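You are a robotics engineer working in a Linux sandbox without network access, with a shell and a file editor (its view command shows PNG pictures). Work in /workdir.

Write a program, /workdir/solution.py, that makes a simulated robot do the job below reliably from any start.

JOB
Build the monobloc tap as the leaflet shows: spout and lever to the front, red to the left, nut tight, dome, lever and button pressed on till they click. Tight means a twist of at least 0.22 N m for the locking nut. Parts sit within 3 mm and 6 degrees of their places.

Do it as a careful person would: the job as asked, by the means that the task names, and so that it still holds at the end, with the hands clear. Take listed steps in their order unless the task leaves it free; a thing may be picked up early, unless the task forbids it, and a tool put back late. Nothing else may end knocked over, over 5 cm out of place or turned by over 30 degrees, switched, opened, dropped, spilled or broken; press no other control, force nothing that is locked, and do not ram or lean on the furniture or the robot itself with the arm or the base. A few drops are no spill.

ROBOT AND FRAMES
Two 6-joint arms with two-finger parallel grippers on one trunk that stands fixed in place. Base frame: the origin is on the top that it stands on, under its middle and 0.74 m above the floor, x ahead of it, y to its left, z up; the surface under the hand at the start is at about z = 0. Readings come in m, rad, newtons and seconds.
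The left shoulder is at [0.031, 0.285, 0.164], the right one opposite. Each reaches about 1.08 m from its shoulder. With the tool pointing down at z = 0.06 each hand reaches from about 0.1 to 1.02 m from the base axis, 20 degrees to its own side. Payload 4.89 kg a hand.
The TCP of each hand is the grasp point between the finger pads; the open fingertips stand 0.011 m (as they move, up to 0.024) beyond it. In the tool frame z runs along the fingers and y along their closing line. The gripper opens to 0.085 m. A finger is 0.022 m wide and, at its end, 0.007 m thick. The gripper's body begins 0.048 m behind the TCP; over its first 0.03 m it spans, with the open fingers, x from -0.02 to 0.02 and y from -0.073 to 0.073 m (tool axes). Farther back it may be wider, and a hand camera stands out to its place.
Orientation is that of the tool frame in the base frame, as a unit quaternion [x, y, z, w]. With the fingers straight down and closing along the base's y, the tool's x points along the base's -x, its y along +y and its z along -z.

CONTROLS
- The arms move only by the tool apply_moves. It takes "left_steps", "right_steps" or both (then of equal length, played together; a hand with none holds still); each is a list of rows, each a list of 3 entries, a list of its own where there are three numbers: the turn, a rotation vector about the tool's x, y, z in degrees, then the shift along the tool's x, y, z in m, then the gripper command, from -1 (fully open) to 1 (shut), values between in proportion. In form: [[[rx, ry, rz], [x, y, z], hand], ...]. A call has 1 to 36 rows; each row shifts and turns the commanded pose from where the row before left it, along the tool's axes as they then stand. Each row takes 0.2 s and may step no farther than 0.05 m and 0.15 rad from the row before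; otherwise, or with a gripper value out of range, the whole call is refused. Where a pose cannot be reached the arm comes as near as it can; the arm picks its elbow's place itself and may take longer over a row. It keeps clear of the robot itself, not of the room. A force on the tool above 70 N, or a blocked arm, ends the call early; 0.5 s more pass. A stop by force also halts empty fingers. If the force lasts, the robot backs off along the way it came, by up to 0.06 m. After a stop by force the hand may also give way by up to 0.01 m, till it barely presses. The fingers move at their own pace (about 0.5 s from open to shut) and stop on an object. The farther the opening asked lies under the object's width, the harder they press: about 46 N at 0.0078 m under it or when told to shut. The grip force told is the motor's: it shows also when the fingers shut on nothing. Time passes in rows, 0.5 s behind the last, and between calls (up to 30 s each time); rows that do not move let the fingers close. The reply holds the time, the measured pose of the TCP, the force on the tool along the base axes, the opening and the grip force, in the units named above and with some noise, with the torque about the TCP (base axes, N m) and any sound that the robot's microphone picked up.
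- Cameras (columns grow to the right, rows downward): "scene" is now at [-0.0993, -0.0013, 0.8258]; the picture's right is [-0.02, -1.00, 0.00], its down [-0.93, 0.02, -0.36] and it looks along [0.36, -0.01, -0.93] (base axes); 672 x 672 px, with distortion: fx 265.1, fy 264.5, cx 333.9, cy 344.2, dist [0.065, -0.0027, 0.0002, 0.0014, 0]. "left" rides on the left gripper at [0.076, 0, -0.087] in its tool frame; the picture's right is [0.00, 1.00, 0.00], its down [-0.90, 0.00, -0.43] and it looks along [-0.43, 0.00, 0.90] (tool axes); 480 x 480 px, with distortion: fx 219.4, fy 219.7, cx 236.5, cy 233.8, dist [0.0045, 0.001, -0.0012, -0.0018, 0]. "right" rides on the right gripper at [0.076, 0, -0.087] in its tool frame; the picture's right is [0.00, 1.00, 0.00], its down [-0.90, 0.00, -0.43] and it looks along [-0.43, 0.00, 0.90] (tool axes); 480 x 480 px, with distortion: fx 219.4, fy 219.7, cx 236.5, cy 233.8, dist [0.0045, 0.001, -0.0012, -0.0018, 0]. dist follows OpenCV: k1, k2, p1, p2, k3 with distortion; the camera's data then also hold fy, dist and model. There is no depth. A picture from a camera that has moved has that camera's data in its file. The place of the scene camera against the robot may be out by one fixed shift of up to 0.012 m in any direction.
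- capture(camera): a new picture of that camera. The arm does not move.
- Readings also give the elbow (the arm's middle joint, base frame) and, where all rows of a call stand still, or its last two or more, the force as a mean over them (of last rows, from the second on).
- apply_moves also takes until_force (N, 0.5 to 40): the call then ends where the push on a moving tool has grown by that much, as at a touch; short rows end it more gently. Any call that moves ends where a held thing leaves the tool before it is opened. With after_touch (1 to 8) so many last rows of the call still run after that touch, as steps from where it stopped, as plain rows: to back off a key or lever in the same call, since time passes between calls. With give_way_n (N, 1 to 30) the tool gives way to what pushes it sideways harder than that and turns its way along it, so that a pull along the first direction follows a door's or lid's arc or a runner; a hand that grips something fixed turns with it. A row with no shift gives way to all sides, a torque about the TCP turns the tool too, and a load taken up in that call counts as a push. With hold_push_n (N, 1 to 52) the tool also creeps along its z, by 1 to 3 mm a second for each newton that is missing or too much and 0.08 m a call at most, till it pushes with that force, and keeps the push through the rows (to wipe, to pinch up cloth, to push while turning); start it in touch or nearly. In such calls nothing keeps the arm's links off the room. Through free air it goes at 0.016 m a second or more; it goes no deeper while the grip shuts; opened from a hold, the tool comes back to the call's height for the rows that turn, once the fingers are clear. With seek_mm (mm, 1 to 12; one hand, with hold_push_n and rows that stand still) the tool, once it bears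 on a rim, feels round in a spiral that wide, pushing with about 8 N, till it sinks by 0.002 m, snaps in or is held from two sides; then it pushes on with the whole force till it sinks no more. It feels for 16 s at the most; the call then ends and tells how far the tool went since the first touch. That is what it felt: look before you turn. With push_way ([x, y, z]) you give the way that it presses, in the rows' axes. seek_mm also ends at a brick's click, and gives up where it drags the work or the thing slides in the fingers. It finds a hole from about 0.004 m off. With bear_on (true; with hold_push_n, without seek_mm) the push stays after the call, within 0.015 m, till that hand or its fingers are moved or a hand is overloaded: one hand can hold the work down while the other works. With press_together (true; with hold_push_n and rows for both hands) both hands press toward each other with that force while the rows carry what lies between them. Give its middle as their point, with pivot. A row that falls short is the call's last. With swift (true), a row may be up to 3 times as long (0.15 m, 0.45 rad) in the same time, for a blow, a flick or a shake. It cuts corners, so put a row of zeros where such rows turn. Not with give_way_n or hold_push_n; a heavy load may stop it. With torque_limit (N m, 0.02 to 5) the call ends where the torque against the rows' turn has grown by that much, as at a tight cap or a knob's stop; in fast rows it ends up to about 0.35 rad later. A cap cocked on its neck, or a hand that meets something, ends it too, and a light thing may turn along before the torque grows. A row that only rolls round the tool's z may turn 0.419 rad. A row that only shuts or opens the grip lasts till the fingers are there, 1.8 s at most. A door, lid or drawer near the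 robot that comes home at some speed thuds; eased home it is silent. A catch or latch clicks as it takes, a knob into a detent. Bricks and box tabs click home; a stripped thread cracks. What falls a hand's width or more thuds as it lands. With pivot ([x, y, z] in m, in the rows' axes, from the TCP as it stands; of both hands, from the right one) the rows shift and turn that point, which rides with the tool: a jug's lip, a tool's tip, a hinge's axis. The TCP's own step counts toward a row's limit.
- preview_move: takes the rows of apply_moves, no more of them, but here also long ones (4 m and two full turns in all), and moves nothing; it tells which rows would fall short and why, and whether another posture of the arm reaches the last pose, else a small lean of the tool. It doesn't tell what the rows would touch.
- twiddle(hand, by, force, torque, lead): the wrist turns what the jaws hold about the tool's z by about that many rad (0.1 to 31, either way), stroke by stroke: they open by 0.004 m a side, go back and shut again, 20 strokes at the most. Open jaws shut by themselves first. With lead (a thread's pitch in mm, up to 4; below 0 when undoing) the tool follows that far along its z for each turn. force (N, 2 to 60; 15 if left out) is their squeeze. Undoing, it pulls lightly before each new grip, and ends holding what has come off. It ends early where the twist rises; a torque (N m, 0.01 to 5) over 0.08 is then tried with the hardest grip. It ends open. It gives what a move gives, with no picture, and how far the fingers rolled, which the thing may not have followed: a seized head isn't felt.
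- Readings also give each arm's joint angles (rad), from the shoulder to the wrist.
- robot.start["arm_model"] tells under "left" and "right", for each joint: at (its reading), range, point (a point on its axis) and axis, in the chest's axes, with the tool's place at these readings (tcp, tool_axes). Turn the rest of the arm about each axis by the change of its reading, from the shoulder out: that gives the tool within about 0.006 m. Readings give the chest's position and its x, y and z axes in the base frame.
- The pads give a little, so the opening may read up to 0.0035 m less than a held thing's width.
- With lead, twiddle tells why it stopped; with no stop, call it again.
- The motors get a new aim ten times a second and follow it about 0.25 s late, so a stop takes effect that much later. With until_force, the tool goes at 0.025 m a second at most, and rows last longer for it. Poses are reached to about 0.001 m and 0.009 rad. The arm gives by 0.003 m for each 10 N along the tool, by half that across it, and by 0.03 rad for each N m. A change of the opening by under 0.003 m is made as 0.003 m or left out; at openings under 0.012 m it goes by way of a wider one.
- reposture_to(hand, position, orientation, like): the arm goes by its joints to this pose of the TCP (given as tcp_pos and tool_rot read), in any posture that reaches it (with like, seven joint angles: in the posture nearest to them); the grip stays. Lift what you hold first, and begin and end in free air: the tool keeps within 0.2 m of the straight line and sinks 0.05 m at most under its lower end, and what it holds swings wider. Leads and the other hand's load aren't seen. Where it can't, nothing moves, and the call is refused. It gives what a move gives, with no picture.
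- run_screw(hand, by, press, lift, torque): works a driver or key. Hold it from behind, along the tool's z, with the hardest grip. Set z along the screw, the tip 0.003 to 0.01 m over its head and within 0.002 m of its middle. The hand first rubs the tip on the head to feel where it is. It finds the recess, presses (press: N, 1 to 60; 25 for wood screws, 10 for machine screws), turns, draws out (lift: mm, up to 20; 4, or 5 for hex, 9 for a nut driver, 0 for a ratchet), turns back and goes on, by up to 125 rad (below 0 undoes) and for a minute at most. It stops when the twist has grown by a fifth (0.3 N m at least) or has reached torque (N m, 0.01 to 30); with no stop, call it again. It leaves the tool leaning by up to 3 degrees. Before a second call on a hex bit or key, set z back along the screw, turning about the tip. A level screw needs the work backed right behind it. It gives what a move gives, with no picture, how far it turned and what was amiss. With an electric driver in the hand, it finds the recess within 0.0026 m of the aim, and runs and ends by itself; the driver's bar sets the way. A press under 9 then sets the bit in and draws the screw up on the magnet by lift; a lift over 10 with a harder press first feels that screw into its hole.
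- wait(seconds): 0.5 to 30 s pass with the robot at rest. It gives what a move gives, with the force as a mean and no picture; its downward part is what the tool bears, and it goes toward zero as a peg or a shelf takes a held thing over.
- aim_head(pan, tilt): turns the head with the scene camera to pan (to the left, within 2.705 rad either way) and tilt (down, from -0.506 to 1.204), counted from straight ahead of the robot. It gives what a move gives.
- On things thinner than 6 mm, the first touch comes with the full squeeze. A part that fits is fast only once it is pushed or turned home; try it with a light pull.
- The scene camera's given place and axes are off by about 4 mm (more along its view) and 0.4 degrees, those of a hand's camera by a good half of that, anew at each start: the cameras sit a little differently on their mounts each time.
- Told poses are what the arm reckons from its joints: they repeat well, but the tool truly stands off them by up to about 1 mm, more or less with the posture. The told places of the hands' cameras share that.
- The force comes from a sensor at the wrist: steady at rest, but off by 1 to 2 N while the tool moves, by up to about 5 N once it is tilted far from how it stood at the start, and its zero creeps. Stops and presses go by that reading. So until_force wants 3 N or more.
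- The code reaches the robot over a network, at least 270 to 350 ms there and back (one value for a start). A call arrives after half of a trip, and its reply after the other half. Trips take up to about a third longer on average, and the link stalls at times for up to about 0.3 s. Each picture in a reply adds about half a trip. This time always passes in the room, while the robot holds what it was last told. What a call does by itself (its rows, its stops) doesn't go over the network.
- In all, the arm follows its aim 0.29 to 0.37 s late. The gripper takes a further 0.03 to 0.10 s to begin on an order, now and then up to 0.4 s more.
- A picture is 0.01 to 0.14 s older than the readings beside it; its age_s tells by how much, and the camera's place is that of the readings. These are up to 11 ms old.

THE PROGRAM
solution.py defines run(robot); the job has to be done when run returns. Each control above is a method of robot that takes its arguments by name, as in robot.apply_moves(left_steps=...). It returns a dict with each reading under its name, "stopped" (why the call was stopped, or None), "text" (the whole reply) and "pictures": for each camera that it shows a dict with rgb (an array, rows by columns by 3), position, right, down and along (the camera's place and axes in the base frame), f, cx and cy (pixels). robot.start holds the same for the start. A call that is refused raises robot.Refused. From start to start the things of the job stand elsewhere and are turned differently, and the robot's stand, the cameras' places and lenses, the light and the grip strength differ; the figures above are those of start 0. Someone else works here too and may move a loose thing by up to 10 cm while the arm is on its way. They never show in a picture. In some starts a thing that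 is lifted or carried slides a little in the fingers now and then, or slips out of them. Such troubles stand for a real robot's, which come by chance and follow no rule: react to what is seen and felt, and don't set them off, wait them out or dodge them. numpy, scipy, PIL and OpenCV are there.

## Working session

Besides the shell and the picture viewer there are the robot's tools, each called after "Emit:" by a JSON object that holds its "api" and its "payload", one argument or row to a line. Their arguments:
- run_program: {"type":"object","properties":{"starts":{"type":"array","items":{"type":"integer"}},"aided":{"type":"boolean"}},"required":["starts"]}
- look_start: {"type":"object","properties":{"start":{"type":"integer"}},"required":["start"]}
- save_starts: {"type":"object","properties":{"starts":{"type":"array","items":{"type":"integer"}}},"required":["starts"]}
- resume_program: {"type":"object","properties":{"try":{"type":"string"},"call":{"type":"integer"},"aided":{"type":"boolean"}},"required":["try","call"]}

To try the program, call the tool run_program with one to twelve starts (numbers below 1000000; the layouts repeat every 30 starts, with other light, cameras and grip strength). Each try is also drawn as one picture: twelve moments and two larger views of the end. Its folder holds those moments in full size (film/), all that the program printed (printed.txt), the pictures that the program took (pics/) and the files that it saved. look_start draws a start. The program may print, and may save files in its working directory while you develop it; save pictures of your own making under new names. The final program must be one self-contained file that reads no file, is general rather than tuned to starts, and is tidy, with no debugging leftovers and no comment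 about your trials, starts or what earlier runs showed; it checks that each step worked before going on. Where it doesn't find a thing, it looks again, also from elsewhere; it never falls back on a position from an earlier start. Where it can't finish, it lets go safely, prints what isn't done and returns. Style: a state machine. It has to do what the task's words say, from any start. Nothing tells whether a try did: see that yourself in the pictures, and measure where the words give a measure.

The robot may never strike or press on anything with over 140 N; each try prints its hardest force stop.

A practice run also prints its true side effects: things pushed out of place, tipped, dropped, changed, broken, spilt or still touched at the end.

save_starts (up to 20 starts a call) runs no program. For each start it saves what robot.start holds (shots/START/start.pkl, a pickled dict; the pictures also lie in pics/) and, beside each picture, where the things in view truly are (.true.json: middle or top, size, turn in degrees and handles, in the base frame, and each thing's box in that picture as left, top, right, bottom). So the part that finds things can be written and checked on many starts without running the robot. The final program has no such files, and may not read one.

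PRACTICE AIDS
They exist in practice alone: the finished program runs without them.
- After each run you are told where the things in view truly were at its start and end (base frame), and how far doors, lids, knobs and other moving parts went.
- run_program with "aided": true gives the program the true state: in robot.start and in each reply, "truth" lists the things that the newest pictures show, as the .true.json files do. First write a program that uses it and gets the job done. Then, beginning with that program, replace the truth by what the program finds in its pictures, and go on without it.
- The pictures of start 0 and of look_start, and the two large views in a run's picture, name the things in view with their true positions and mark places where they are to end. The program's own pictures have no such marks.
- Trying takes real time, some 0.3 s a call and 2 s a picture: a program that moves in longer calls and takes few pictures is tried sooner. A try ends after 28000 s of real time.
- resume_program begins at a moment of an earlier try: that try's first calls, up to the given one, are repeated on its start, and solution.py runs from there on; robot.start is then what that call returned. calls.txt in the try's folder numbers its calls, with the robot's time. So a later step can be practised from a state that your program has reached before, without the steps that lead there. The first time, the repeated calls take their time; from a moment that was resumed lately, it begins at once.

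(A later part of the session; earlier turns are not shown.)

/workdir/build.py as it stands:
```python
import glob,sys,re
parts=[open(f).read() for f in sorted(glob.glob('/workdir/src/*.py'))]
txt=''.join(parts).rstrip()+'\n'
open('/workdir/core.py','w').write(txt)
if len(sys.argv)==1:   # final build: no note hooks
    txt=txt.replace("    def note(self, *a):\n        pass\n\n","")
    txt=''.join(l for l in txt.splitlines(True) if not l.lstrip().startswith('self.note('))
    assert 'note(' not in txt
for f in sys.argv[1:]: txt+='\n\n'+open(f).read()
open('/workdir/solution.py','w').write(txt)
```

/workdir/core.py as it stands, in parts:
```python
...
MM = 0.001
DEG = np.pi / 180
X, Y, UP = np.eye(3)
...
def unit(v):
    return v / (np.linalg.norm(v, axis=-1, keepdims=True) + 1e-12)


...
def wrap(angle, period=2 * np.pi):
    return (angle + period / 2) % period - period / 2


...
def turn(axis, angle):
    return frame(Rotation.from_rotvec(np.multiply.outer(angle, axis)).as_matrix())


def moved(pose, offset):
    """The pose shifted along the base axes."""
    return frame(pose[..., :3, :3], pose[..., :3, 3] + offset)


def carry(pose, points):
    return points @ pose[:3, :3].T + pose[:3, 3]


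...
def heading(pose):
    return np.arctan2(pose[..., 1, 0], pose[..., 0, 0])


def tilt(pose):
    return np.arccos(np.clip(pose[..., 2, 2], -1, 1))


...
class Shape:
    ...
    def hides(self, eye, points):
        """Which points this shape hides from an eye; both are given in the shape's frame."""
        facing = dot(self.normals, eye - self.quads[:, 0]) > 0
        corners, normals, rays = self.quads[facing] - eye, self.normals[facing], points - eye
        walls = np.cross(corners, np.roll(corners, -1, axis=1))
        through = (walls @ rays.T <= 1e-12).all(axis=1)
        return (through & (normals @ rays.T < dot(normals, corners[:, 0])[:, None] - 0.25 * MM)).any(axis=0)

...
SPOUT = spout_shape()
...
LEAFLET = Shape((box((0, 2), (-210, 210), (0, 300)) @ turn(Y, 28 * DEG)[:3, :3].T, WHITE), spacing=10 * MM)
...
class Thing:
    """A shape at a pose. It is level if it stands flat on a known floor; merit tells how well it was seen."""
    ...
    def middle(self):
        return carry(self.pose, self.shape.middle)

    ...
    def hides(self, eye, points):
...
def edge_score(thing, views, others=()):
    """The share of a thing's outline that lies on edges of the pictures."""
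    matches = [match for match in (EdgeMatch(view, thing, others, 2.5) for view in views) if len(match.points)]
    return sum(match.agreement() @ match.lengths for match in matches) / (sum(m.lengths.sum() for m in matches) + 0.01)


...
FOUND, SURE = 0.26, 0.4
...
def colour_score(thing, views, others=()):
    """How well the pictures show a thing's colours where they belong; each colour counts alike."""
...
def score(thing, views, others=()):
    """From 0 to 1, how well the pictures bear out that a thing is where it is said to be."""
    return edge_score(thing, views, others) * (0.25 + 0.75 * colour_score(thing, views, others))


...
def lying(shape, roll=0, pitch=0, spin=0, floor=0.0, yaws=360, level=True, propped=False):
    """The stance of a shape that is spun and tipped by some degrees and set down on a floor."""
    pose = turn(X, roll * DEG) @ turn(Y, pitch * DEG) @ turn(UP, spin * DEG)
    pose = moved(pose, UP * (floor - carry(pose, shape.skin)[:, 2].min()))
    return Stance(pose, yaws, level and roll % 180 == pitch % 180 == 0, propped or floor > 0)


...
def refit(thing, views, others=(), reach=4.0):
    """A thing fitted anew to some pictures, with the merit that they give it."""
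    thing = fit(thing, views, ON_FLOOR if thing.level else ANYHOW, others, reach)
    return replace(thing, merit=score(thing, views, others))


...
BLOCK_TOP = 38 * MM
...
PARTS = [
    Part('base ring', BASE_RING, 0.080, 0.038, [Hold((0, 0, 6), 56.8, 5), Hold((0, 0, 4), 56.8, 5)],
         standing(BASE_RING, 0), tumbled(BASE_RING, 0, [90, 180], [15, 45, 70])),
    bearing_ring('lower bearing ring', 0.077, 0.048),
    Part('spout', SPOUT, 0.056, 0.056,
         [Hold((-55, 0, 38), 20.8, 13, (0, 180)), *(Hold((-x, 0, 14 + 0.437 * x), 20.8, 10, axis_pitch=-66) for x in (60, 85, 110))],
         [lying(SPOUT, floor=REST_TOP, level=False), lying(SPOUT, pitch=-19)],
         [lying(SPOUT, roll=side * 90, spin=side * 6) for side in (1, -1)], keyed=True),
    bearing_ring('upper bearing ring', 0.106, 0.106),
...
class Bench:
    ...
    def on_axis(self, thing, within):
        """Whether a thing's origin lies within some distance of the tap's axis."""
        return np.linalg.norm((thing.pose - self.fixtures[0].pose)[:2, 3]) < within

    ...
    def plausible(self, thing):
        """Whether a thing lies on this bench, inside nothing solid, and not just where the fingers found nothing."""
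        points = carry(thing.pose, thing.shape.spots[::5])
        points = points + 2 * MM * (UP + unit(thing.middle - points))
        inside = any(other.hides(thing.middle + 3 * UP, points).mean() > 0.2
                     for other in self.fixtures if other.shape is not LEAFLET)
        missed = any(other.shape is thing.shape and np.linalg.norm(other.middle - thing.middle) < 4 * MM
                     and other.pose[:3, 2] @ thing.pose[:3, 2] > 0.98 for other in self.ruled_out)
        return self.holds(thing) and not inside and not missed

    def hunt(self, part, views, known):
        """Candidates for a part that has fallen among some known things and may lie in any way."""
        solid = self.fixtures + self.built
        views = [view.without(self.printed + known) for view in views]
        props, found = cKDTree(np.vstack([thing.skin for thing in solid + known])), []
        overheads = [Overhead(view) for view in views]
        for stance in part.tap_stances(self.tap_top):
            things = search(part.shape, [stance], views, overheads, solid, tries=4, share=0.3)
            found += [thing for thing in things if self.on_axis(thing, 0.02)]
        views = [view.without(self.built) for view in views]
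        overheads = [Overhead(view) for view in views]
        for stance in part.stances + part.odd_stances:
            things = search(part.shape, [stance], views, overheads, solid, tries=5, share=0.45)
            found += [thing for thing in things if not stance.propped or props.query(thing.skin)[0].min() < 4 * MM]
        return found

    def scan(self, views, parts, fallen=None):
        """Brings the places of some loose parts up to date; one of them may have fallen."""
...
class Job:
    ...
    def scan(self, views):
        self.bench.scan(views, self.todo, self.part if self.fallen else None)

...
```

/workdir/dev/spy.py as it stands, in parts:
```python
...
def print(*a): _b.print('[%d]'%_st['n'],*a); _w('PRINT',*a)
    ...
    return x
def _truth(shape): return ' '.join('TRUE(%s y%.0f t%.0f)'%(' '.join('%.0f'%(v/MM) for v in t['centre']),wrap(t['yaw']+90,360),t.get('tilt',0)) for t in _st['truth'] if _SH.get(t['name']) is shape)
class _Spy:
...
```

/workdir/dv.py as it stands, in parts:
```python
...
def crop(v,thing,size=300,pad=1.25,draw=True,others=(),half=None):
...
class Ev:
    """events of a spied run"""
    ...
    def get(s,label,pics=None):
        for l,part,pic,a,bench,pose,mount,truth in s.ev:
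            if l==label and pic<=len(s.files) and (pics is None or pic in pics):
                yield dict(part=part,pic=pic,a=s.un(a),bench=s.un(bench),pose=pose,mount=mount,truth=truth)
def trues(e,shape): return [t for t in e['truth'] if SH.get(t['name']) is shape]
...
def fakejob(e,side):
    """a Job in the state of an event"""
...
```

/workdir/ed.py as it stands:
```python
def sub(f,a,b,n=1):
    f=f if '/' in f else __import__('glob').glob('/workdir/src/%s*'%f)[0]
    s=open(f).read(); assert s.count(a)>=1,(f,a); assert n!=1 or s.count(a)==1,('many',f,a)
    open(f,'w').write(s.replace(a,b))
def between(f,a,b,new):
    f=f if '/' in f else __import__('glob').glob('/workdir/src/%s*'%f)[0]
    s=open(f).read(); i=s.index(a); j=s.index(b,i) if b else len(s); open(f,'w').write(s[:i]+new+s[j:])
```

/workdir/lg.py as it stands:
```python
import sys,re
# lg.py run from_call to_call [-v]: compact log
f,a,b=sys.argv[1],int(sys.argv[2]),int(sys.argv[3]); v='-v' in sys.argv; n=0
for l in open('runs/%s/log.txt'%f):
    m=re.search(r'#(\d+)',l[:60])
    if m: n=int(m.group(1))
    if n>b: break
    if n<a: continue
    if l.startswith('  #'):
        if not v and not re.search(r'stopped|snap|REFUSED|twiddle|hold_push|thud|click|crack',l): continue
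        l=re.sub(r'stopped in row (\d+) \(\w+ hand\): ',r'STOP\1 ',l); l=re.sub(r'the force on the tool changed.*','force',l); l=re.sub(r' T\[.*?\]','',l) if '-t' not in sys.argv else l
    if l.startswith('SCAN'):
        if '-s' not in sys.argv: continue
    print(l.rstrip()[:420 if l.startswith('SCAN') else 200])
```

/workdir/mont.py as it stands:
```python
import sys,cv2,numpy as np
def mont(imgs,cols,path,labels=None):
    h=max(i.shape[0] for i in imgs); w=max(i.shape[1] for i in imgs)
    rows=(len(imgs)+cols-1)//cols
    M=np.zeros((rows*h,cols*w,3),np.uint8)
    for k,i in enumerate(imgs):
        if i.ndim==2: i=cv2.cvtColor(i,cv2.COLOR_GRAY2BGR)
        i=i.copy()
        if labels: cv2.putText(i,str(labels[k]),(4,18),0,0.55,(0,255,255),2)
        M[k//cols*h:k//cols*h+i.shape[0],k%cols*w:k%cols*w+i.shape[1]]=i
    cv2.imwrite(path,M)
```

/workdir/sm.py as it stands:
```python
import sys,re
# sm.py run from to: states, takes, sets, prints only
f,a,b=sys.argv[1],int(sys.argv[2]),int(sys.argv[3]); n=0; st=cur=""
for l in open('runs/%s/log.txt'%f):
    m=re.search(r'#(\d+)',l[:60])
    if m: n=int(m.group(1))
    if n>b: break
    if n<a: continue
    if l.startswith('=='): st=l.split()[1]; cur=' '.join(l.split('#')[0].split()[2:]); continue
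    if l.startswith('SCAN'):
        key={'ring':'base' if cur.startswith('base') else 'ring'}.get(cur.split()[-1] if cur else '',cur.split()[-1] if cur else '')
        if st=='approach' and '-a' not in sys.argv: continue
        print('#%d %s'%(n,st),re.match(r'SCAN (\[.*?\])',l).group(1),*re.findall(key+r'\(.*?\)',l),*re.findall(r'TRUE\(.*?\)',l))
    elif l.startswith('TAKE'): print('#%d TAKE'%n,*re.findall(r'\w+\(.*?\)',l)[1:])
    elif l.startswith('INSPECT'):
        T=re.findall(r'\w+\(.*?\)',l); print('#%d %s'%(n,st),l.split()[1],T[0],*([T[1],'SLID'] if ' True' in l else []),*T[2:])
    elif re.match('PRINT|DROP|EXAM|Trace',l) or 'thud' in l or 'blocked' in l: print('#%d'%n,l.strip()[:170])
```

```bash
cd /workdir && python3 - <<'E'
from ed import *
sub('40','''        points = carry(thing.pose, thing.shape.spots[::5])
        points = points + 2 * MM * (UP + unit(thing.middle - points))
        inside = any(other.hides(thing.middle + 3 * UP, points).mean() > 0.2
                     for other in self.fixtures if other.shape is not LEAFLET)
''','''        points = carry(thing.pose, thing.shape.spots[::5])
        points = points + 2 * MM * (UP + unit(thing.middle - points))
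        on_tap = self.on_axis(thing, 0.02) and thing.middle[2] > BLOCK_TOP
        inside = not on_tap and any(other.hides(thing.middle + 3 * UP, points).mean() > 0.12
                                    for other in self.fixtures if other.shape is not LEAFLET)
''')
sub('40','''if self.on_axis(thing, 0.02)]
''','''if self.on_axis(thing, 0.02) and thing.merit > 0.9 * SURE]
''')
sub('40','''         [lying(SPOUT, roll=side * 90, spin=side * 6) for side in (1, -1)], keyed=True),''',
'''         [lying(SPOUT, roll=180, pitch=-13), *(lying(SPOUT, roll=side * 90, spin=side * 6) for side in (1, -1))], keyed=True),''')
E
python3 build.py dev/spy.py; python3 sm.py 026_start11 95 140 | cut -c1-200 | head -20
cat > /tmp/t3.py <<'E'
from dv import *
names=[p.name for p in PARTS]
run,part=sys.argv[1],sys.argv[2]; E_=Ev(run); P=PARTS[names.index(part)]
def f(x): return '(%s y%.0f t%.0f m%.2f)'%(' '.join('%.0f'%v for v in x.middle/MM),heading(x.pose)/DEG,tilt(x.pose)/DEG,x.merit)
lo,hi=int(sys.argv[3]),int(sys.argv[4])
for e in E_.get('scan',range(lo,hi+1)):
    if e['part']!=part: continue
    job=fakejob(e,'l'); b=job.bench; old=[o for o in b.loose if o.shape is P.shape]; b.loose=[o for o in b.loose if o.shape is not P.shape]
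    t0=time.time(); b.scan(e['a'][0],job.todo,P)
    print(e['pic'],len(e['a'][0]),'old',*map(f,old),'new',*[f(o) for o in b.loose if o.shape is P.shape],'TRUE',*['(%s y%.0f t%.0f)'%(' '.join('%.0f'%(v/MM) for v in t['centre']),wrap(t['yaw']+90,360),t.get('tilt',0)) for t in trues(e,P.shape)],'%.1fs'%(time.time()-t0),flush=True)
E
cp /tmp/t3.py dev/rescan.py
(timeout 550 ./py dev/rescan.py 027_start16 spout 42 81 > /tmp/o0.txt 2>&1 & timeout 550 ./py dev/rescan.py 027_start17 spout 1 200 > /tmp/o1.txt 2>&1; wait); cat /tmp/o0.txt /tmp/o1.txt
```

```text
#96  [pic33] (224.5 305.6 4.0 y0.7 t0.0 m0.82) (307.8 198.7 13.1 y-32.2 t0.0 m0.76) (186.8 190.9 4.1 y0.7 t0.0 m0.68) (256.6 -343.8 4.4 y-26.2 t0.0 m0.64) (367.1 -380.1 17.7 y84.9 t0.0 m0.57) (249.1 -
#98  [pic34] (308.6 198.3 13.0 y-31.6 t0.0 m0.80) (382.3 330.0 17.6 y2.6 t0.0 m0.71) (186.8 190.9 4.1 y0.7 t0.0 m0.68) (225.3 305.6 4.0 y0.6 t0.0 m0.64) (256.6 -343.8 4.4 y-26.2 t0.0 m0.64) (367.1 -38
#100  [pic35] (224.8 306.4 4.0 y0.6 t0.0 m0.81) (186.5 191.0 4.1 y0.8 t0.0 m0.76) (382.3 330.0 17.6 y2.6 t0.0 m0.71) (307.6 199.3 13.0 y-30.3 t0.0 m0.69) (256.6 -343.8 4.4 y-26.2 t0.0 m0.64) (367.1 -3
#104  [pic36] (224.8 306.4 4.0 y0.6 t0.0 m0.81) (186.5 191.0 4.1 y0.8 t0.0 m0.76) (382.3 330.0 17.6 y2.6 t0.0 m0.71) (307.6 199.3 13.0 y-30.3 t0.0 m0.69) (249.4 -229.3 51.2 y-22.3 t2.5 m0.64 L) (365.8
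#106  [pic37] (224.8 306.4 4.0 y0.6 t0.0 m0.81) (186.5 191.0 4.1 y0.8 t0.0 m0.76) (382.3 330.0 17.6 y2.6 t0.0 m0.71) (307.6 199.3 13.0 y-30.3 t0.0 m0.69) (249.4 -229.3 51.2 y-22.3 t2.5 m0.64 L) (366.5
#108  [pic38] (224.8 306.4 4.0 y0.6 t0.0 m0.81) (186.5 191.0 4.1 y0.8 t0.0 m0.76) (382.3 330.0 17.6 y2.6 t0.0 m0.71) (307.6 199.3 13.0 y-30.3 t0.0 m0.69) (249.4 -229.3 51.2 y-22.3 t2.5 m0.64 L) (366.5
#111  [pic39] (186.5 191.0 4.1 y0.8 t0.0 m0.76) (307.6 199.3 13.0 y-30.3 t0.0 m0.69) (249.4 -229.3 51.2 y-22.3 t2.5 m0.64 L) (366.5 -380.9 17.7 y85.0 t0.0 m0.61) (225.4 306.1 4.0 y0.5 t0.0 m0.63) (222
#113  [pic40] (186.5 191.0 4.1 y0.8 t0.0 m0.76) (307.6 199.3 13.0 y-30.3 t0.0 m0.69) (249.4 -229.3 51.2 y-22.3 t2.5 m0.64 L) (382.6 329.7 17.6 y2.9 t0.0 m0.66) (366.5 -380.9 17.7 y85.0 t0.0 m0.61) (22
#115  [pic41] (186.5 191.0 4.1 y0.8 t0.0 m0.76) (307.6 199.3 13.0 y-30.3 t0.0 m0.69) (249.4 -229.3 51.2 y-22.3 t2.5 m0.64 L) (382.6 329.7 17.6 y2.9 t0.0 m0.66) (366.5 -380.9 17.7 y85.0 t0.0 m0.61) (22
#115 PRINT base ring: it doesn't show anywhere
#120 locate [pic42] base(161.6 -151.5 28.6 y-25.3 t85.5 m0.40 L) TRUE(330 -85 43 y45 t0)
#127 locate [pic43 pic44] base(264.8 -76.9 29.0 y-6.4 t83.0 m0.29 L) TRUE(330 -85 43 y45 t0)
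#129 locate [pic45] base(265.5 -69.5 28.9 y-15.7 t83.7 m0.31 L) TRUE(330 -85 43 y45 t0)
#133 locate [pic46 pic47] TRUE(330 -85 43 y45 t0)
#135 locate [pic48] base(349.7 -282.8 27.9 y160.4 t70.8 m0.33 L) TRUE(330 -85 43 y45 t0)
#139 locate [pic49 pic50] TRUE(330 -85 43 y45 t0)
42 1 old (281 -215 58 y-44 t3 m0.44) new (271 -216 32 y-38 t170 m0.68) TRUE (270 -216 30 y142 t170) 3.8s
44 2 old (278 -222 28 y-38 t20 m0.42) new (271 -217 32 y-38 t170 m0.64) TRUE (270 -216 30 y142 t170) 7.2s
45 1 old (279 -226 29 y-36 t23 m0.60) new (271 -217 31 y-38 t171 m0.64) TRUE (270 -216 30 y142 t170) 3.1s
52 1 old (178 -49 54 y30 t9 m0.51) new (168 -52 28 y29 t167 m0.59) TRUE (169 -54 26 y-150 t167) 3.2s
53 1 old (183 -45 26 y30 t21 m0.57) new (169 -53 27 y30 t167 m0.71) TRUE (169 -54 26 y-150 t167) 3.8s
55 2 old (314 -18 32 y176 t16 m0.57) new (170 -53 28 y30 t168 m0.64) TRUE (169 -54 26 y-150 t167) 6.8s
56 1 old (315 -18 31 y175 t21 m0.49) new (170 -51 28 y29 t168 m0.69) TRUE (169 -54 26 y-150 t167) 3.5s
58 1 old (175 -44 52 y27 t5 m0.37) new (170 -53 23 y30 t166 m0.45) TRUE (169 -54 26 y-150 t167) 4.1s
60 2 old (179 -51 24 y32 t15 m0.29) new (170 -52 25 y30 t167 m0.38) TRUE (169 -54 26 y-150 t167) 7.5s
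61 1 old (171 -36 52 y18 t2 m0.36) new (169 -52 27 y29 t166 m0.42) TRUE (169 -54 26 y-150 t167) 3.8s
63 2 old (172 -43 26 y23 t19 m0.27) new (169 -52 27 y29 t165 m0.40) TRUE (169 -54 26 y-150 t167) 7.8s
64 1 old (182 -43 27 y25 t23 m0.37) new (169 -49 29 y27 t162 m0.52) TRUE (169 -54 26 y-150 t167) 3.6s
66 2 old (183 -43 27 y27 t23 m0.29) new (170 -53 25 y30 t166 m0.43) TRUE (169 -54 26 y-150 t167) 8.2s
67 1 old (181 -44 24 y28 t23 m0.40) new (170 -53 28 y30 t168 m0.49) TRUE (169 -54 26 y-150 t167) 4.1s
75 1 old (175 -69 52 y-29 t7 m0.39) new (169 -66 28 y-27 t166 m0.48) TRUE (168 -64 26 y151 t167) 3.8s
76 1 old (175 -69 53 y-28 t9 m0.42) new (168 -65 27 y-29 t168 m0.53) TRUE (168 -64 26 y151 t167) 3.8s
78 2 old (314 -103 30 y-180 t15 m0.50) new (168 -65 26 y-29 t167 m0.51) TRUE (168 -64 26 y151 t167) 7.1s
79 1 old (182 -61 28 y-38 t17 m0.36) new (172 -62 28 y-28 t168 m0.49) TRUE (168 -64 26 y151 t167) 4.2s
81 2 old (317 -102 53 y-179 t3 m0.55) new (317 -102 53 y-179 t3 m0.55) TRUE (168 -64 26 y151 t167) 7.4s
51 1 old (358 -229 50 y-7 t8 m0.59) new (360 -229 54 y-8 t0 m0.73) TRUE (359 -229 56 y-8 t0) 3.9s
52 1 old (358 -229 46 y-7 t4 m0.60) new (360 -230 54 y-8 t0 m0.68) TRUE (359 -229 56 y-8 t0) 3.6s
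54 1 old (382 -140 28 y-10 t17 m0.51) new (382 -140 28 y-10 t17 m0.51) TRUE (367 -143 19 y61 t90) 3.9s
56 2 old (368 -139 17 y-31 t87 m0.43) new (368 -139 17 y-31 t87 m0.43) TRUE (367 -143 19 y61 t90) 7.0s
57 1 old (371 -139 14 y-28 t88 m0.45) new (379 -150 29 y-1 t15 m0.43) TRUE (367 -143 19 y61 t90) 3.4s
58 1 old (372 -139 15 y-27 t89 m0.44) new (362 -147 27 y-11 t168 m0.40) TRUE (367 -143 19 y61 t90) 3.4s
59 1 old (369 -143 20 y-27 t84 m0.46) new (369 -143 20 y-27 t84 m0.46) TRUE (368 -141 19 y62 t90) 3.5s
61 2 old (369 -136 17 y-30 t90 m0.49) new (369 -136 17 y-30 t90 m0.49) TRUE (368 -141 19 y62 t90) 7.0s
62 1 old (369 -136 14 y-29 t97 m0.44) new (375 -137 15 y-27 t90 m0.44) TRUE (368 -141 19 y62 t90) 3.2s
63 1 old new (372 -141 18 y-32 t87 m0.45) TRUE (368 -141 19 y62 t90) 3.3s
64 1 old (354 -145 25 y-5 t23 m0.31) new (368 -140 22 y-26 t91 m0.47) TRUE (368 -141 19 y62 t90) 3.6s
66 2 old (360 -143 18 y-7 t24 m0.28) new (369 -137 17 y-30 t88 m0.47) TRUE (368 -141 19 y62 t90) 7.1s
67 1 old (357 -137 53 y-11 t10 m0.35) new (367 -137 19 y-29 t91 m0.50) TRUE (368 -141 19 y62 t90) 3.8s
69 2 old (332 -66 31 y-91 t23 m0.26) new (370 -139 19 y-27 t91 m0.48) TRUE (368 -141 19 y62 t90) 6.9s
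70 1 old (352 -156 54 y3 t5 m0.33) new (369 -139 20 y-28 t90 m0.46) TRUE (368 -141 19 y62 t90) 3.5s
72 2 old new (369 -140 19 y-27 t92 m0.45) TRUE (368 -141 19 y62 t90) 6.8s
73 1 old (358 -127 55 y178 t5 m0.36) new (369 -135 20 y-31 t88 m0.48) TRUE (368 -141 19 y62 t90) 3.2s
75 2 old (369 -143 23 y-8 t15 m0.27) new (369 -136 15 y-30 t90 m0.50) TRUE (368 -141 19 y62 t90) 7.1s
76 1 old (337 -149 27 y175 t19 m0.35) new (366 -140 19 y-27 t94 m0.51) TRUE (368 -141 19 y62 t90) 4.7s
78 2 old new (369 -139 19 y-27 t94 m0.48) TRUE (368 -141 19 y62 t90) 7.1s
79 1 old (369 -140 28 y-4 t21 m0.47) new (364 -137 19 y-29 t93 m0.51) TRUE (368 -141 19 y62 t90) 3.4s
81 2 old (369 -140 23 y-8 t29 m0.29) new (370 -137 18 y-30 t91 m0.49) TRUE (368 -141 19 y62 t90) 7.2s
82 1 old (344 -263 27 y167 t14 m0.26) new TRUE (368 -141 19 y62 t90) 3.2s
84 2 old (341 -145 25 y-4 t24 m0.31) new (369 -139 21 y-26 t92 m0.44) TRUE (368 -141 19 y62 t90) 6.7s
85 1 old (344 -142 24 y-5 t26 m0.27) new (373 -140 18 y-27 t91 m0.48) TRUE (368 -141 19 y62 t90) 3.8s
87 1 old (368 -137 19 y-28 t92 m0.51) new (368 -137 19 y-28 t92 m0.51) TRUE (368 -140 19 y62 t90) 3.6s
89 2 old (368 -137 20 y-28 t92 m0.47) new (370 -135 17 y-29 t92 m0.46) TRUE (368 -140 19 y62 t90) 7.4s
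90 1 old new (371 -136 18 y-28 t91 m0.46) TRUE (368 -140 19 y62 t90) 3.6s
91 1 old (338 -151 53 y4 t2 m0.28) new (367 -140 21 y-27 t91 m0.46) TRUE (368 -140 19 y62 t90) 3.6s
93 2 old (371 -144 23 y-6 t20 m0.26) new (370 -138 17 y-27 t94 m0.48) TRUE (368 -140 19 y62 t90) 7.3s
94 1 old (368 -140 28 y-10 t21 m0.31) new (368 -137 18 y-28 t92 m0.51) TRUE (368 -140 19 y62 t90) 3.7s
96 2 old new (370 -139 19 y-27 t91 m0.49) TRUE (368 -140 19 y62 t90) 7.1s
97 1 old (331 -145 29 y175 t23 m0.32) new (369 -139 20 y-28 t90 m0.47) TRUE (368 -140 19 y62 t90) 3.7s
99 2 old new (370 -137 18 y-29 t89 m0.48) TRUE (368 -140 19 y62 t90) 7.1s
100 1 old (347 -127 53 y-177 t6 m0.41) new (370 -138 19 y-28 t88 m0.52) TRUE (368 -140 19 y62 t90) 3.2s
102 2 old (368 -135 26 y-10 t12 m0.26) new (370 -139 18 y-28 t91 m0.48) TRUE (368 -140 19 y62 t90) 7.2s
103 1 old (338 -149 27 y175 t19 m0.35) new (367 -139 20 y-27 t94 m0.51) TRUE (368 -140 19 y62 t90) 4.3s
105 2 old new (370 -137 18 y-29 t89 m0.49) TRUE (368 -140 19 y62 t90) 6.9s
106 1 old (372 -140 27 y-5 t19 m0.44) new (365 -138 18 y-29 t90 m0.55) TRUE (368 -140 19 y62 t90) 3.5s
108 2 old (373 -139 21 y-9 t23 m0.28) new (369 -136 16 y-29 t89 m0.50) TRUE (368 -140 19 y62 t90) 7.1s
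109 1 old new TRUE (368 -140 19 y62 t90) 3.3s
110 1 old (310 -615 54 y-22 t4 m0.44) new (309 -615 54 y-21 t5 m0.44) TRUE (368 -140 19 y62 t90) 2.6s
112 2 old new TRUE (368 -140 19 y62 t90) 5.1s
113 1 old (334 -1 29 y88 t13 m0.38) new (325 -32 53 y84 t2 m0.33) TRUE (368 -140 19 y62 t90) 2.6s
113 1 old (334 -1 29 y88 t13 m0.38) new (325 -32 53 y84 t2 m0.33) TRUE (368 -140 19 y62 t90) 2.5s
114 1 old (367 -137 19 y-28 t90 m0.55) new (367 -137 19 y-28 t90 m0.57) TRUE (368 -140 19 y62 t90) 3.7s
116 2 old (369 -137 20 y-28 t89 m0.49) new (369 -139 16 y-27 t90 m0.48) TRUE (368 -140 19 y62 t90) 7.0s
117 1 old (381 -147 28 y1 t13 m0.43) new (375 -137 15 y-27 t88 m0.45) TRUE (368 -140 19 y62 t90) 3.2s
118 1 old (355 -141 27 y-7 t15 m0.33) new (370 -137 18 y-27 t94 m0.49) TRUE (368 -140 19 y62 t90) 3.8s
119 1 old (368 -142 26 y-8 t16 m0.30) new (371 -137 16 y-27 t95 m0.56) TRUE (368 -140 19 y62 t90) 3.9s
120 2 old (369 -142 26 y-8 t16 m0.30) new (371 -138 16 y-27 t95 m0.55) TRUE (368 -140 19 y62 t90) 7.2s
122 1 old (369 -143 26 y-8 t15 m0.29) new (372 -136 17 y-30 t90 m0.53) TRUE (368 -140 19 y62 t90) 3.4s
129 1 old (148 -12 22 y-142 t79 m0.38) new (148 -12 21 y-142 t78 m0.38) TRUE (148 -13 27 y28 t132) 4.1s
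130 1 old (146 -10 20 y-144 t71 m0.35) new (147 -13 26 y-161 t162 m0.35) TRUE (148 -13 27 y28 t132) 4.3s
132 2 old (130 -17 26 y-163 t22 m0.34) new (130 -17 26 y-163 t22 m0.34) TRUE (149 -13 27 y28 t131) 6.5s
133 1 old (131 -15 23 y-162 t23 m0.34) new (153 -9 28 y11 t163 m0.45) TRUE (149 -12 27 y28 t131) 3.1s
134 1 old (136 -17 26 y-166 t23 m0.32) new (136 -17 26 y-166 t23 m0.32) TRUE (148 -13 27 y28 t131) 3.9s
136 2 old (145 -10 19 y-142 t92 m0.35) new (145 -10 19 y-142 t92 m0.33) TRUE (149 -12 27 y29 t130) 6.8s
137 1 old (143 -9 19 y-141 t91 m0.35) new (143 -8 19 y-143 t93 m0.34) TRUE (149 -12 27 y29 t129) 2.4s
142 1 old (153 -38 18 y150 t91 m0.50) new (153 -38 18 y150 t91 m0.50) TRUE (156 -41 19 y61 t90) 2.9s
143 1 old (153 -36 17 y151 t93 m0.50) new (150 -35 20 y153 t87 m0.42) TRUE (156 -41 19 y61 t90) 4.0s
145 2 old (155 -37 15 y151 t90 m0.52) new (154 -36 19 y152 t91 m0.48) TRUE (156 -41 19 y61 t90) 6.1s
146 1 old (155 -37 15 y151 t90 m0.52) new (155 -42 18 y152 t85 m0.42) TRUE (156 -41 19 y61 t90) 2.8s
148 1 old (151 -60 19 y136 t102 m0.48) new (151 -60 19 y136 t102 m0.48) TRUE (147 -63 19 y47 t90) 3.6s
150 2 old (147 -61 19 y136 t92 m0.51) new (148 -59 16 y138 t89 m0.50) TRUE (147 -63 19 y47 t90) 5.9s
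151 1 old (147 -61 19 y136 t92 m0.51) new (141 -66 27 y116 t162 m0.48) TRUE (147 -63 19 y47 t90) 3.1s
155 1 old (147 -21 25 y76 t21 m0.46) new (147 -21 25 y76 t21 m0.46) TRUE (133 -59 19 y5 t90) 2.9s
156 1 old (138 -58 20 y96 t97 m0.44) new (138 -58 20 y96 t97 m0.44) TRUE (133 -59 19 y5 t90) 3.9s
158 2 old (133 -58 18 y94 t89 m0.51) new (133 -58 18 y94 t89 m0.51) TRUE (133 -59 19 y5 t90) 6.6s
159 1 old (133 -58 18 y94 t89 m0.51) new (126 -64 27 y70 t164 m0.44) TRUE (133 -59 19 y5 t90) 2.9s
164 1 old (203 -103 26 y-26 t20 m0.28) new (201 -102 26 y-26 t21 m0.30) TRUE (167 -86 28 y159 t19) 2.2s
165 1 old (164 -86 26 y157 t18 m0.61) new (164 -86 26 y157 t18 m0.61) TRUE (167 -86 28 y159 t19) 4.1s
167 2 old (164 -85 25 y159 t20 m0.66) new (164 -84 24 y159 t20 m0.65) TRUE (167 -86 28 y159 t19) 6.4s
168 1 old (163 -84 24 y159 t20 m0.62) new (164 -85 28 y158 t19 m0.63) TRUE (167 -86 28 y159 t19) 2.6s
```

```bash
cd /workdir; cat > /tmp/t4.py <<'E'
from dv import *
E_=Ev('027_start17'); ims=[]
st=PARTS[2].odd_stances
for e in E_.get('scan',[54,57,58,151,155,159,129,133]):
    if e['part']!='spout': continue
    v=e['a'][0][0]; t=trues(e,SPOUT)[0]; job=fakejob(e,'l'); solid=job.bench.fixtures+job.bench.built
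    C=[]
    for s in st[1:]:
        for yaw in np.arange(0,360,3)*DEG:
            th=Thing(SPOUT,turn(UP,yaw)@s.pose,False); th.pose=moved(th.pose,(np.array(t['centre'])-th.middle)*[1,1,0]); th.merit=score(th,[v],solid); C.append(th)
    b=max((refit(c,[v],solid) for c in sorted(C,key=lambda c:-c.merit)[:8]),key=lambda c:c.merit)
    print(e['pic'],b.merit,edge_score(b,[v],solid),colour_score(b,[v],solid),tilt(b.pose)/DEG,b.middle,t['centre'],t.get('size'))
    ims.append(crop(v,b,370,1.1,others=solid))
cv2.imwrite('v/a.png',np.vstack([np.hstack(ims[:4]),np.hstack(ims[4:8])]))
E
./py /tmp/t4.py
```

```text
54 0.48622001148850325 0.5322326779091726 0.8847304488419715 87.24392378301012 [ 0.36975365 -0.13992616  0.02164885] [0.367, -0.143, 0.019] [0.051, 0.204, 0.093]
57 0.44230980752280985 0.4809822798085879 0.8927958501889977 87.97812801131397 [ 0.37036748 -0.1415345   0.01939892] [0.367, -0.143, 0.019] [0.051, 0.204, 0.093]
58 0.44801627143902056 0.4943617458679237 0.8750025332224768 89.86450616739805 [ 0.36983599 -0.14034974  0.01895773] [0.367, -0.143, 0.019] [0.051, 0.204, 0.093]
129 0.3822253935001732 0.49713873253881075 0.6918007482491044 78.50359406406766 [ 0.1474696  -0.01220732  0.02154411] [0.148, -0.013, 0.027] [0.051, 0.204, 0.093]
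133 0.4288642469416223 0.5169743828346253 0.7727543470403421 91.89501159989364 [ 0.1498035  -0.00924233  0.01928164] [0.149, -0.012, 0.027] [0.051, 0.204, 0.093]
151 0.5099583627261682 0.5431625653029679 0.9184916764694466 86.39154076192182 [ 0.14695827 -0.06174589  0.01987276] [0.147, -0.063, 0.019] [0.051, 0.204, 0.093]
155 0.48613788191751967 0.5240861391520786 0.9034554197624699 93.20396501479928 [ 0.13411679 -0.05893686  0.02201943] [0.133, -0.059, 0.019] [0.051, 0.204, 0.093]
159 0.5303284687238715 0.5767469574487626 0.8926889557014211 90.19916619524787 [ 0.13381081 -0.05757702  0.01750398] [0.133, -0.059, 0.019] [0.051, 0.204, 0.093]
```

View /workdir/v/a.png

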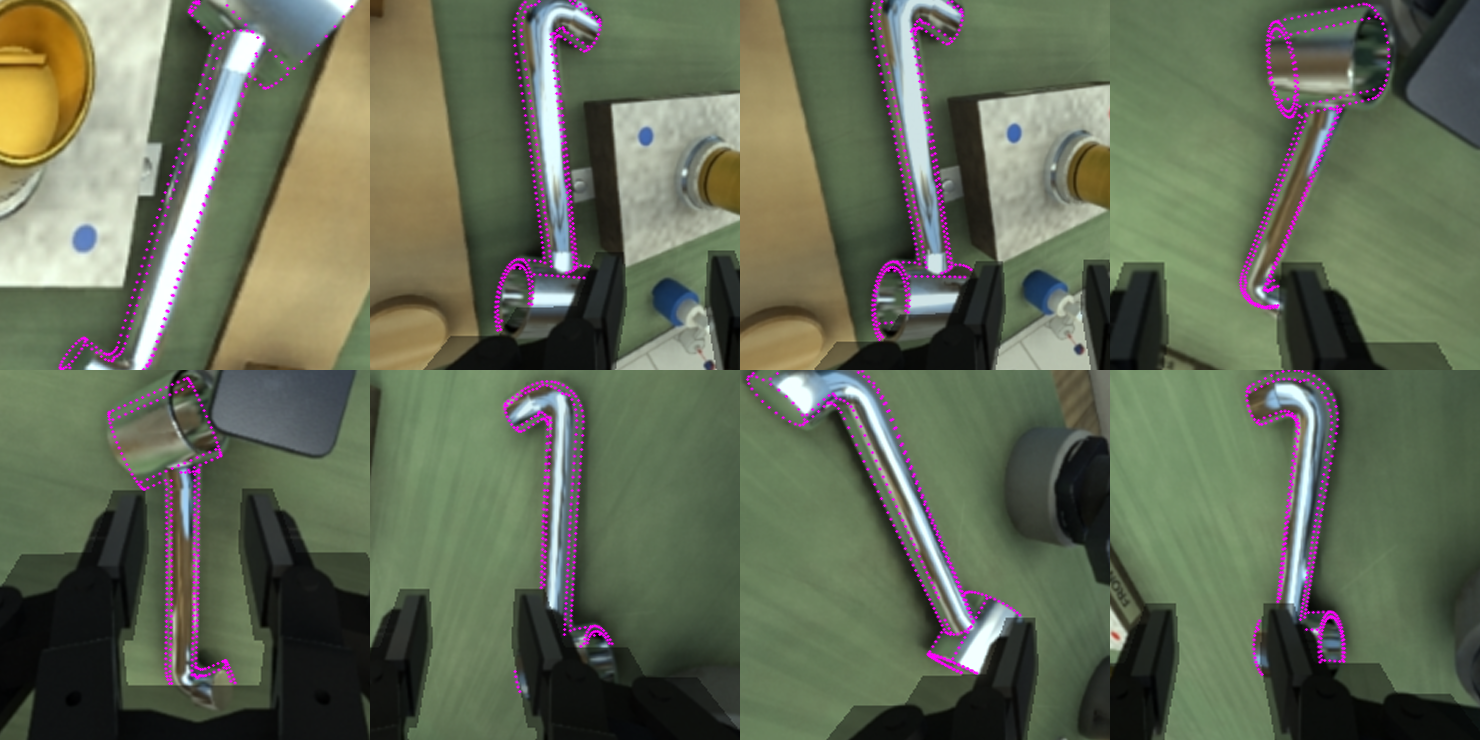

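```bash
cd /workdir && python3 lg.py 027_start17 140 200 -v | cut -c1-220 | head -80
```

```text
  #140 t329  l15 {'until_force': 5} -> 380.0 -35.5 100.9 F[0.3, 0.8, 0.2] w56.7
FELT False 0.0798 TRUE(380 -36 154 y-152 t0)
  #141 t331  l2  -> 380.0 -35.5 101.0 F[0.2, 0.7, 0.4] w71.6
  #142 t332  l4  -> 380.0 -35.6 180.9 F[0.4, 0.7, -0.5] w71.6
== examine base ring #142 cpu70
  #143 t334  l2  -> 380.0 -35.7 180.7 F[0.0, 0.8, -0.3] w85.3
EXAMINE pic41 base(379.8 -36.3 42.2 y159.8 t0.2 m0.64) 0.0372 TRUE(380 -35 43 y-150 t0)
== approach lower bearing ring #144 cpu70
  #145 t337  l7  -> 390.7 272.5 131.9 F[0.4, 0.4, 0.1] w65.1
== take lower bearing ring #146 cpu70
  #147 t343  l22 {'until_force': 7} -> 391.1 273.4 21.8 F[0.6, 1.2, 0.0] w65.1
TAKE ring(390.4 274.4 3.9 y0.3 t0.0 m0.67) ring(390.8 274.4 3.8 y1.1 t0.0 m0.46) pic43 TRUE(182 344 4 y75 t0) TRUE(390 275 4 y145 t0)
  #149 t345  l1  -> 391.2 274.1 21.6 F[0.3, 1.4, 0.4] w65.1
  #150 t347  l2  -> 391.1 274.2 21.8 F[0.0, 0.8, -0.1] w50.5
  #151 t348  l3  -> 391.0 274.2 41.9 F[0.6, 0.6, -0.7] w50.5
  #152 t353  l15  -> 383.7 59.2 168.0 F[0.8, 0.9, -0.9] w50.5
  #153 t354  l2  -> 383.7 59.4 168.0 F[0.9, 0.5, -0.5] w63.2 thud
DROPPED lower bearing ring 15/19 [0.3837 0.0594 0.1680]
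PRINT lower bearing ring: let go on purpose
== recover lower bearing ring #153 cpu70
  #154 t356  l3  -> 383.9 59.6 240.0 F[-0.1, 1.2, -0.8] w63.2
== locate lower bearing ring #154 cpu70
  #155 t357  l2  -> 329.2 91.8 210.4 F[1.2, 0.6, 0.1] w85.3
  #157 t361  l5  -> 372.8 234.9 144.2 F[0.2, 0.4, 0.5] w85.3
  #159 t363  l4  -> 511.7 233.4 147.4 F[0.6, 1.8, 0.7] w85.3
== approach lower bearing ring #160 cpu74
  #161 t367  l3  -> 401.5 236.3 131.3 F[0.6, 1.0, -1.1] w65.1
== take lower bearing ring #162 cpu74
  #163 t373  l22 {'until_force': 7} -> 401.3 236.5 21.8 F[0.4, 1.0, 0.1] w65.1
TAKE ring(402.3 235.8 3.8 y0.9 t0.0 m0.69) ring(402.5 235.8 3.6 y1.8 t0.0 m0.54) pic48 TRUE(182 344 4 y75 t0) TRUE(402 236 4 y-49 t180)
  #165 t375  l1  -> 402.6 236.3 22.0 F[0.6, 0.9, 0.8] w65.1
  #166 t376  l1  -> 402.6 236.3 21.9 F[0.4, 0.8, 0.5] w65.1
  #167 t378  l2  -> 402.3 236.4 22.1 F[-0.2, 0.7, 1.6] w50.5
  #168 t380  l3  -> 402.6 236.5 41.8 F[-0.3, 1.6, -0.5] w50.5
== bring lower bearing ring #168 cpu74
  #169 t385  l17  -> 379.3 -35.1 171.9 F[0.1, 1.6, -0.3] w50.5
INSPECT pic49 ring(379.6 -35.3 153.4 y-20.5 t0.2 m0.00) ring(381.0 -36.1 151.2 y-20.5 t2.2 m0.56) False TRUE(182 344 4 y75 t0) TRUE(380 -35 153 y-71 t180)
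  #171 t387  l1  -> 380.4 -35.1 172.7 F[0.8, 1.2, -0.9] w50.5
== insert lower bearing ring #171 cpu75
  #172 t389  l15 {'until_force': 5} -> 380.1 -35.3 150.2 F[0.9, 1.1, -0.4] w50.5  STOP7 force
FELT True 0.1277 TRUE(182 344 4 y75 t0) TRUE(380 -35 153 y-71 t180)
  #173 t398  l3 {'hold_push_n': 8, 'seek_mm': 5} -> 379.4 -34.7 92.2 F[0.8, 0.8, 0.0] w50.5  STOP3 it sank and bears again, or is held from two sides; the comm
SOUGHT 0.0697 TRUE(182 344 4 y75 t0) TRUE(380 -35 153 y-71 t180)
  #174 t400  l2  -> 379.5 -34.7 92.1 F[0.8, 0.4, -0.2] w65.1
  #175 t402  l4  -> 379.1 -34.4 180.8 F[0.7, 0.4, -0.3] w65.1
== examine lower bearing ring #175 cpu75
  #176 t403  l2  -> 379.1 -34.4 180.5 F[0.5, 0.9, -0.5] w85.3
EXAMINE pic50 ring(379.2 -35.3 51.2 y-21.9 t0.2 m0.66) 0.0472 TRUE(182 344 4 y75 t0) TRUE(380 -35 52 y-70 t180)
== approach spout #177 cpu75
  #178 t409  l21  -> 377.3 -230.0 167.4 F[-0.6, 1.5, -1.1] w35.1
== approach spout #179 cpu75
  #180 t411  l2  -> 378.1 -231.4 161.4 F[1.0, 1.7, -0.1] w35.1
== take spout #181 cpu76
  #182 t413  l1  -> 378.3 -232.5 159.0 F[0.0, 0.6, -0.5] w35.1
  #183 t418  l22 {'until_force': 7} -> 379.2 -232.2 50.5 F[-0.3, 2.3, -0.1] w35.1
TAKE spout(357.7 -229.2 46.4 y-6.9 t3.8 m0.60 L) spout(359.6 -228.5 49.6 y-7.8 t4.0 m0.51 L) pic53 TRUE(359 -229 56 y-8 t0)
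  #185 t420  l1  -> 380.8 -230.9 54.5 F[0.3, 0.9, -0.9] w35.1
  #186 t421  l1  -> 380.8 -230.9 54.4 F[0.4, 1.3, -0.7] w35.1
  #187 t422  l1  -> 379.8 -231.8 53.6 F[-0.5, 1.2, -0.1] w35.1
  #188 t424  l2  -> 379.8 -231.6 53.6 F[-0.4, 0.7, -0.1] w20.8
  #189 t426  l3  -> 379.6 -231.4 73.2 F[0.1, 1.0, -4.2] w20.8
  #190 t429  l12  -> 326.0 -34.4 198.7 F[0.0, 1.2, -3.2] w20.8
  #191 t431  l2  -> 326.4 -34.4 198.7 F[0.0, 1.7, -0.4] w32.7 thud
DROPPED spout 12/12 [0.3264 -0.0344 0.1987]
PRINT spout: let go on purpose
== recover spout #191 cpu76
  #192 t432  l2  -> 326.1 -34.4 240.4 F[0.3, 0.5, -1.0] w32.7
== locate spout #192 cpu76
  #193 t434  l2  -> 245.0 1.3 242.5 F[0.1, 1.9, 0.2] w85.3
  #195 t445  l25  -> 361.3 560.2 359.5 F[0.3, 1.9, -0.4] w85.3
  #196 t449  r10  -> 367.2 -165.0 167.8 F[0.0, -0.6, -0.2] w84.8
  #198 t451  r4  -> 436.4 -46.2 171.3 F[0.3, 0.1, 0.3] w84.8
== approach spout #199 cpu90
  #200 t469  r11  -> 383.7 -156.6 145.2 F[0.2, 1.1, -0.5] w35.1
```

```bash
cd /workdir && python3 lg.py 027_start17 199 235 -v | cut -c1-220 | head -50; python3 sm.py 027_start17 199 260 -a | cut -c1-170
```

```text
== approach spout #199 cpu90
  #200 t469  r11  -> 383.7 -156.6 145.2 F[0.2, 1.1, -0.5] w35.1
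== approach spout #201 cpu96
  #202 t478  r1  -> 385.9 -157.0 141.2 F[-0.1, 1.4, -0.7] w35.1
== take spout #203 cpu104
  #204 t480  r1  -> 386.9 -155.8 139.8 F[-0.3, 0.9, -0.6] w35.1
  #205 t486  r22 {'until_force': 7} -> 386.8 -155.2 32.5 F[0.2, 1.9, 1.0] w34.8  STOP22 force
PRINT spout: the fingers met something on the way down
== recover spout #205 cpu104
  #206 t488  r9  -> 385.7 -155.9 240.7 F[-0.5, 1.4, -0.6] w35.1
== locate spout #206 cpu104
  #207 t491  r8  -> 327.7 -188.2 221.7 F[0.0, 0.3, -0.1] w84.8
  #209 t496  r2  -> 343.8 -156.9 158.3 F[0.3, -0.1, 0.0] w84.8
  #211 t499  r4  -> 463.2 -88.3 164.7 F[0.7, -0.7, 0.1] w84.8
== approach spout #212 cpu113
  #213 t511  r8  -> 385.9 -153.9 143.7 F[0.7, 1.5, -0.1] w35.1
== approach spout #214 cpu117
  #215 t517  r2  -> 358.0 -149.4 140.1 F[0.3, 0.0, -0.9] w35.1
== locate spout #216 cpu121
  #217 t520  r7  -> 310.4 -169.9 221.1 F[1.1, 0.0, -0.5] w85.3
  #219 t524  r2  -> 329.0 -160.5 164.3 F[-0.3, -0.1, 0.6] w85.3
  #221 t526  r4  -> 448.3 -91.0 169.1 F[0.5, -0.4, 1.0] w85.3
  #223 t531  r5  -> 285.3 -58.8 221.3 F[0.7, -0.7, -0.4] w85.3
  #225 t535  r5  -> 331.6 -151.4 192.0 F[0.3, -0.3, -0.3] w85.3
  #227 t537  r4  -> 451.3 -82.3 196.7 F[0.6, -0.7, 0.7] w85.3
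  #229 t542  r5  -> 431.8 -240.2 220.5 F[0.4, -0.1, 0.3] w85.3
  #231 t546  r5  -> 326.4 -170.1 193.8 F[0.5, -0.4, 0.2] w85.3
  #233 t548  r4  -> 446.5 -101.5 196.8 F[0.7, -0.3, 0.0] w85.3
  #235 t552  r2  -> 440.4 -33.8 222.4 F[0.8, -0.6, -0.2] w85.3
#200 approach [pic57] spout(370.6 -139.4 14.4 y-27.8 t88.1 m0.45 L) TRUE(367 -143 19 y61 t90)
#202 approach [pic58] spout(371.8 -139.1 14.8 y-27.1 t88.7 m0.44 L) TRUE(367 -143 19 y61 t90)
#205 PRINT spout: the fingers met something on the way down
#207 locate [pic59] spout(369.2 -142.6 20.1 y-27.5 t84.2 m0.46 L) TRUE(368 -141 19 y62 t90)
#211 locate [pic60 pic61] spout(369.2 -136.4 16.7 y-29.5 t89.9 m0.49 L) TRUE(368 -141 19 y62 t90)
#213 approach [pic62] spout(369.2 -136.2 14.1 y-29.4 t97.1 m0.44 L) TRUE(368 -141 19 y62 t90)
#215 approach [pic63] TRUE(368 -141 19 y62 t90)
#217 locate [pic64] spout(354.5 -145.3 25.0 y-5.0 t22.7 m0.31 L) TRUE(368 -141 19 y62 t90)
#221 locate [pic65 pic66] spout(359.6 -142.9 17.8 y-6.8 t24.0 m0.28 L) TRUE(368 -141 19 y62 t90)
#223 locate [pic67] spout(357.2 -136.6 52.6 y-10.5 t9.6 m0.35 L) TRUE(368 -141 19 y62 t90)
#227 locate [pic68 pic69] spout(332.3 -66.3 30.9 y-90.7 t22.8 m0.26 L) TRUE(368 -141 19 y62 t90)
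#229 locate [pic70] spout(352.2 -155.7 53.7 y2.9 t5.4 m0.33 L) TRUE(368 -141 19 y62 t90)
#233 locate [pic71 pic72] TRUE(368 -141 19 y62 t90)
#235 locate [pic73] spout(358.2 -127.2 54.8 y177.7 t5.1 m0.36 L) TRUE(368 -141 19 y62 t90)
#239 locate [pic74 pic75] spout(369.5 -143.0 23.4 y-7.6 t15.4 m0.27 L) TRUE(368 -141 19 y62 t90)
#241 locate [pic76] spout(336.6 -149.2 27.1 y174.6 t19.4 m0.35 L) TRUE(368 -141 19 y62 t90)
#245 locate [pic77 pic78] TRUE(368 -141 19 y62 t90)
#247 locate [pic79] spout(368.8 -140.4 27.6 y-4.3 t21.5 m0.47 L) TRUE(368 -141 19 y62 t90)
#251 locate [pic80 pic81] spout(369.4 -140.0 22.9 y-7.8 t28.7 m0.29 L) TRUE(368 -141 19 y62 t90)
#255 locate [pic82] spout(344.1 -263.4 27.1 y166.5 t14.4 m0.26 L) TRUE(368 -141 19 y62 t90)
```

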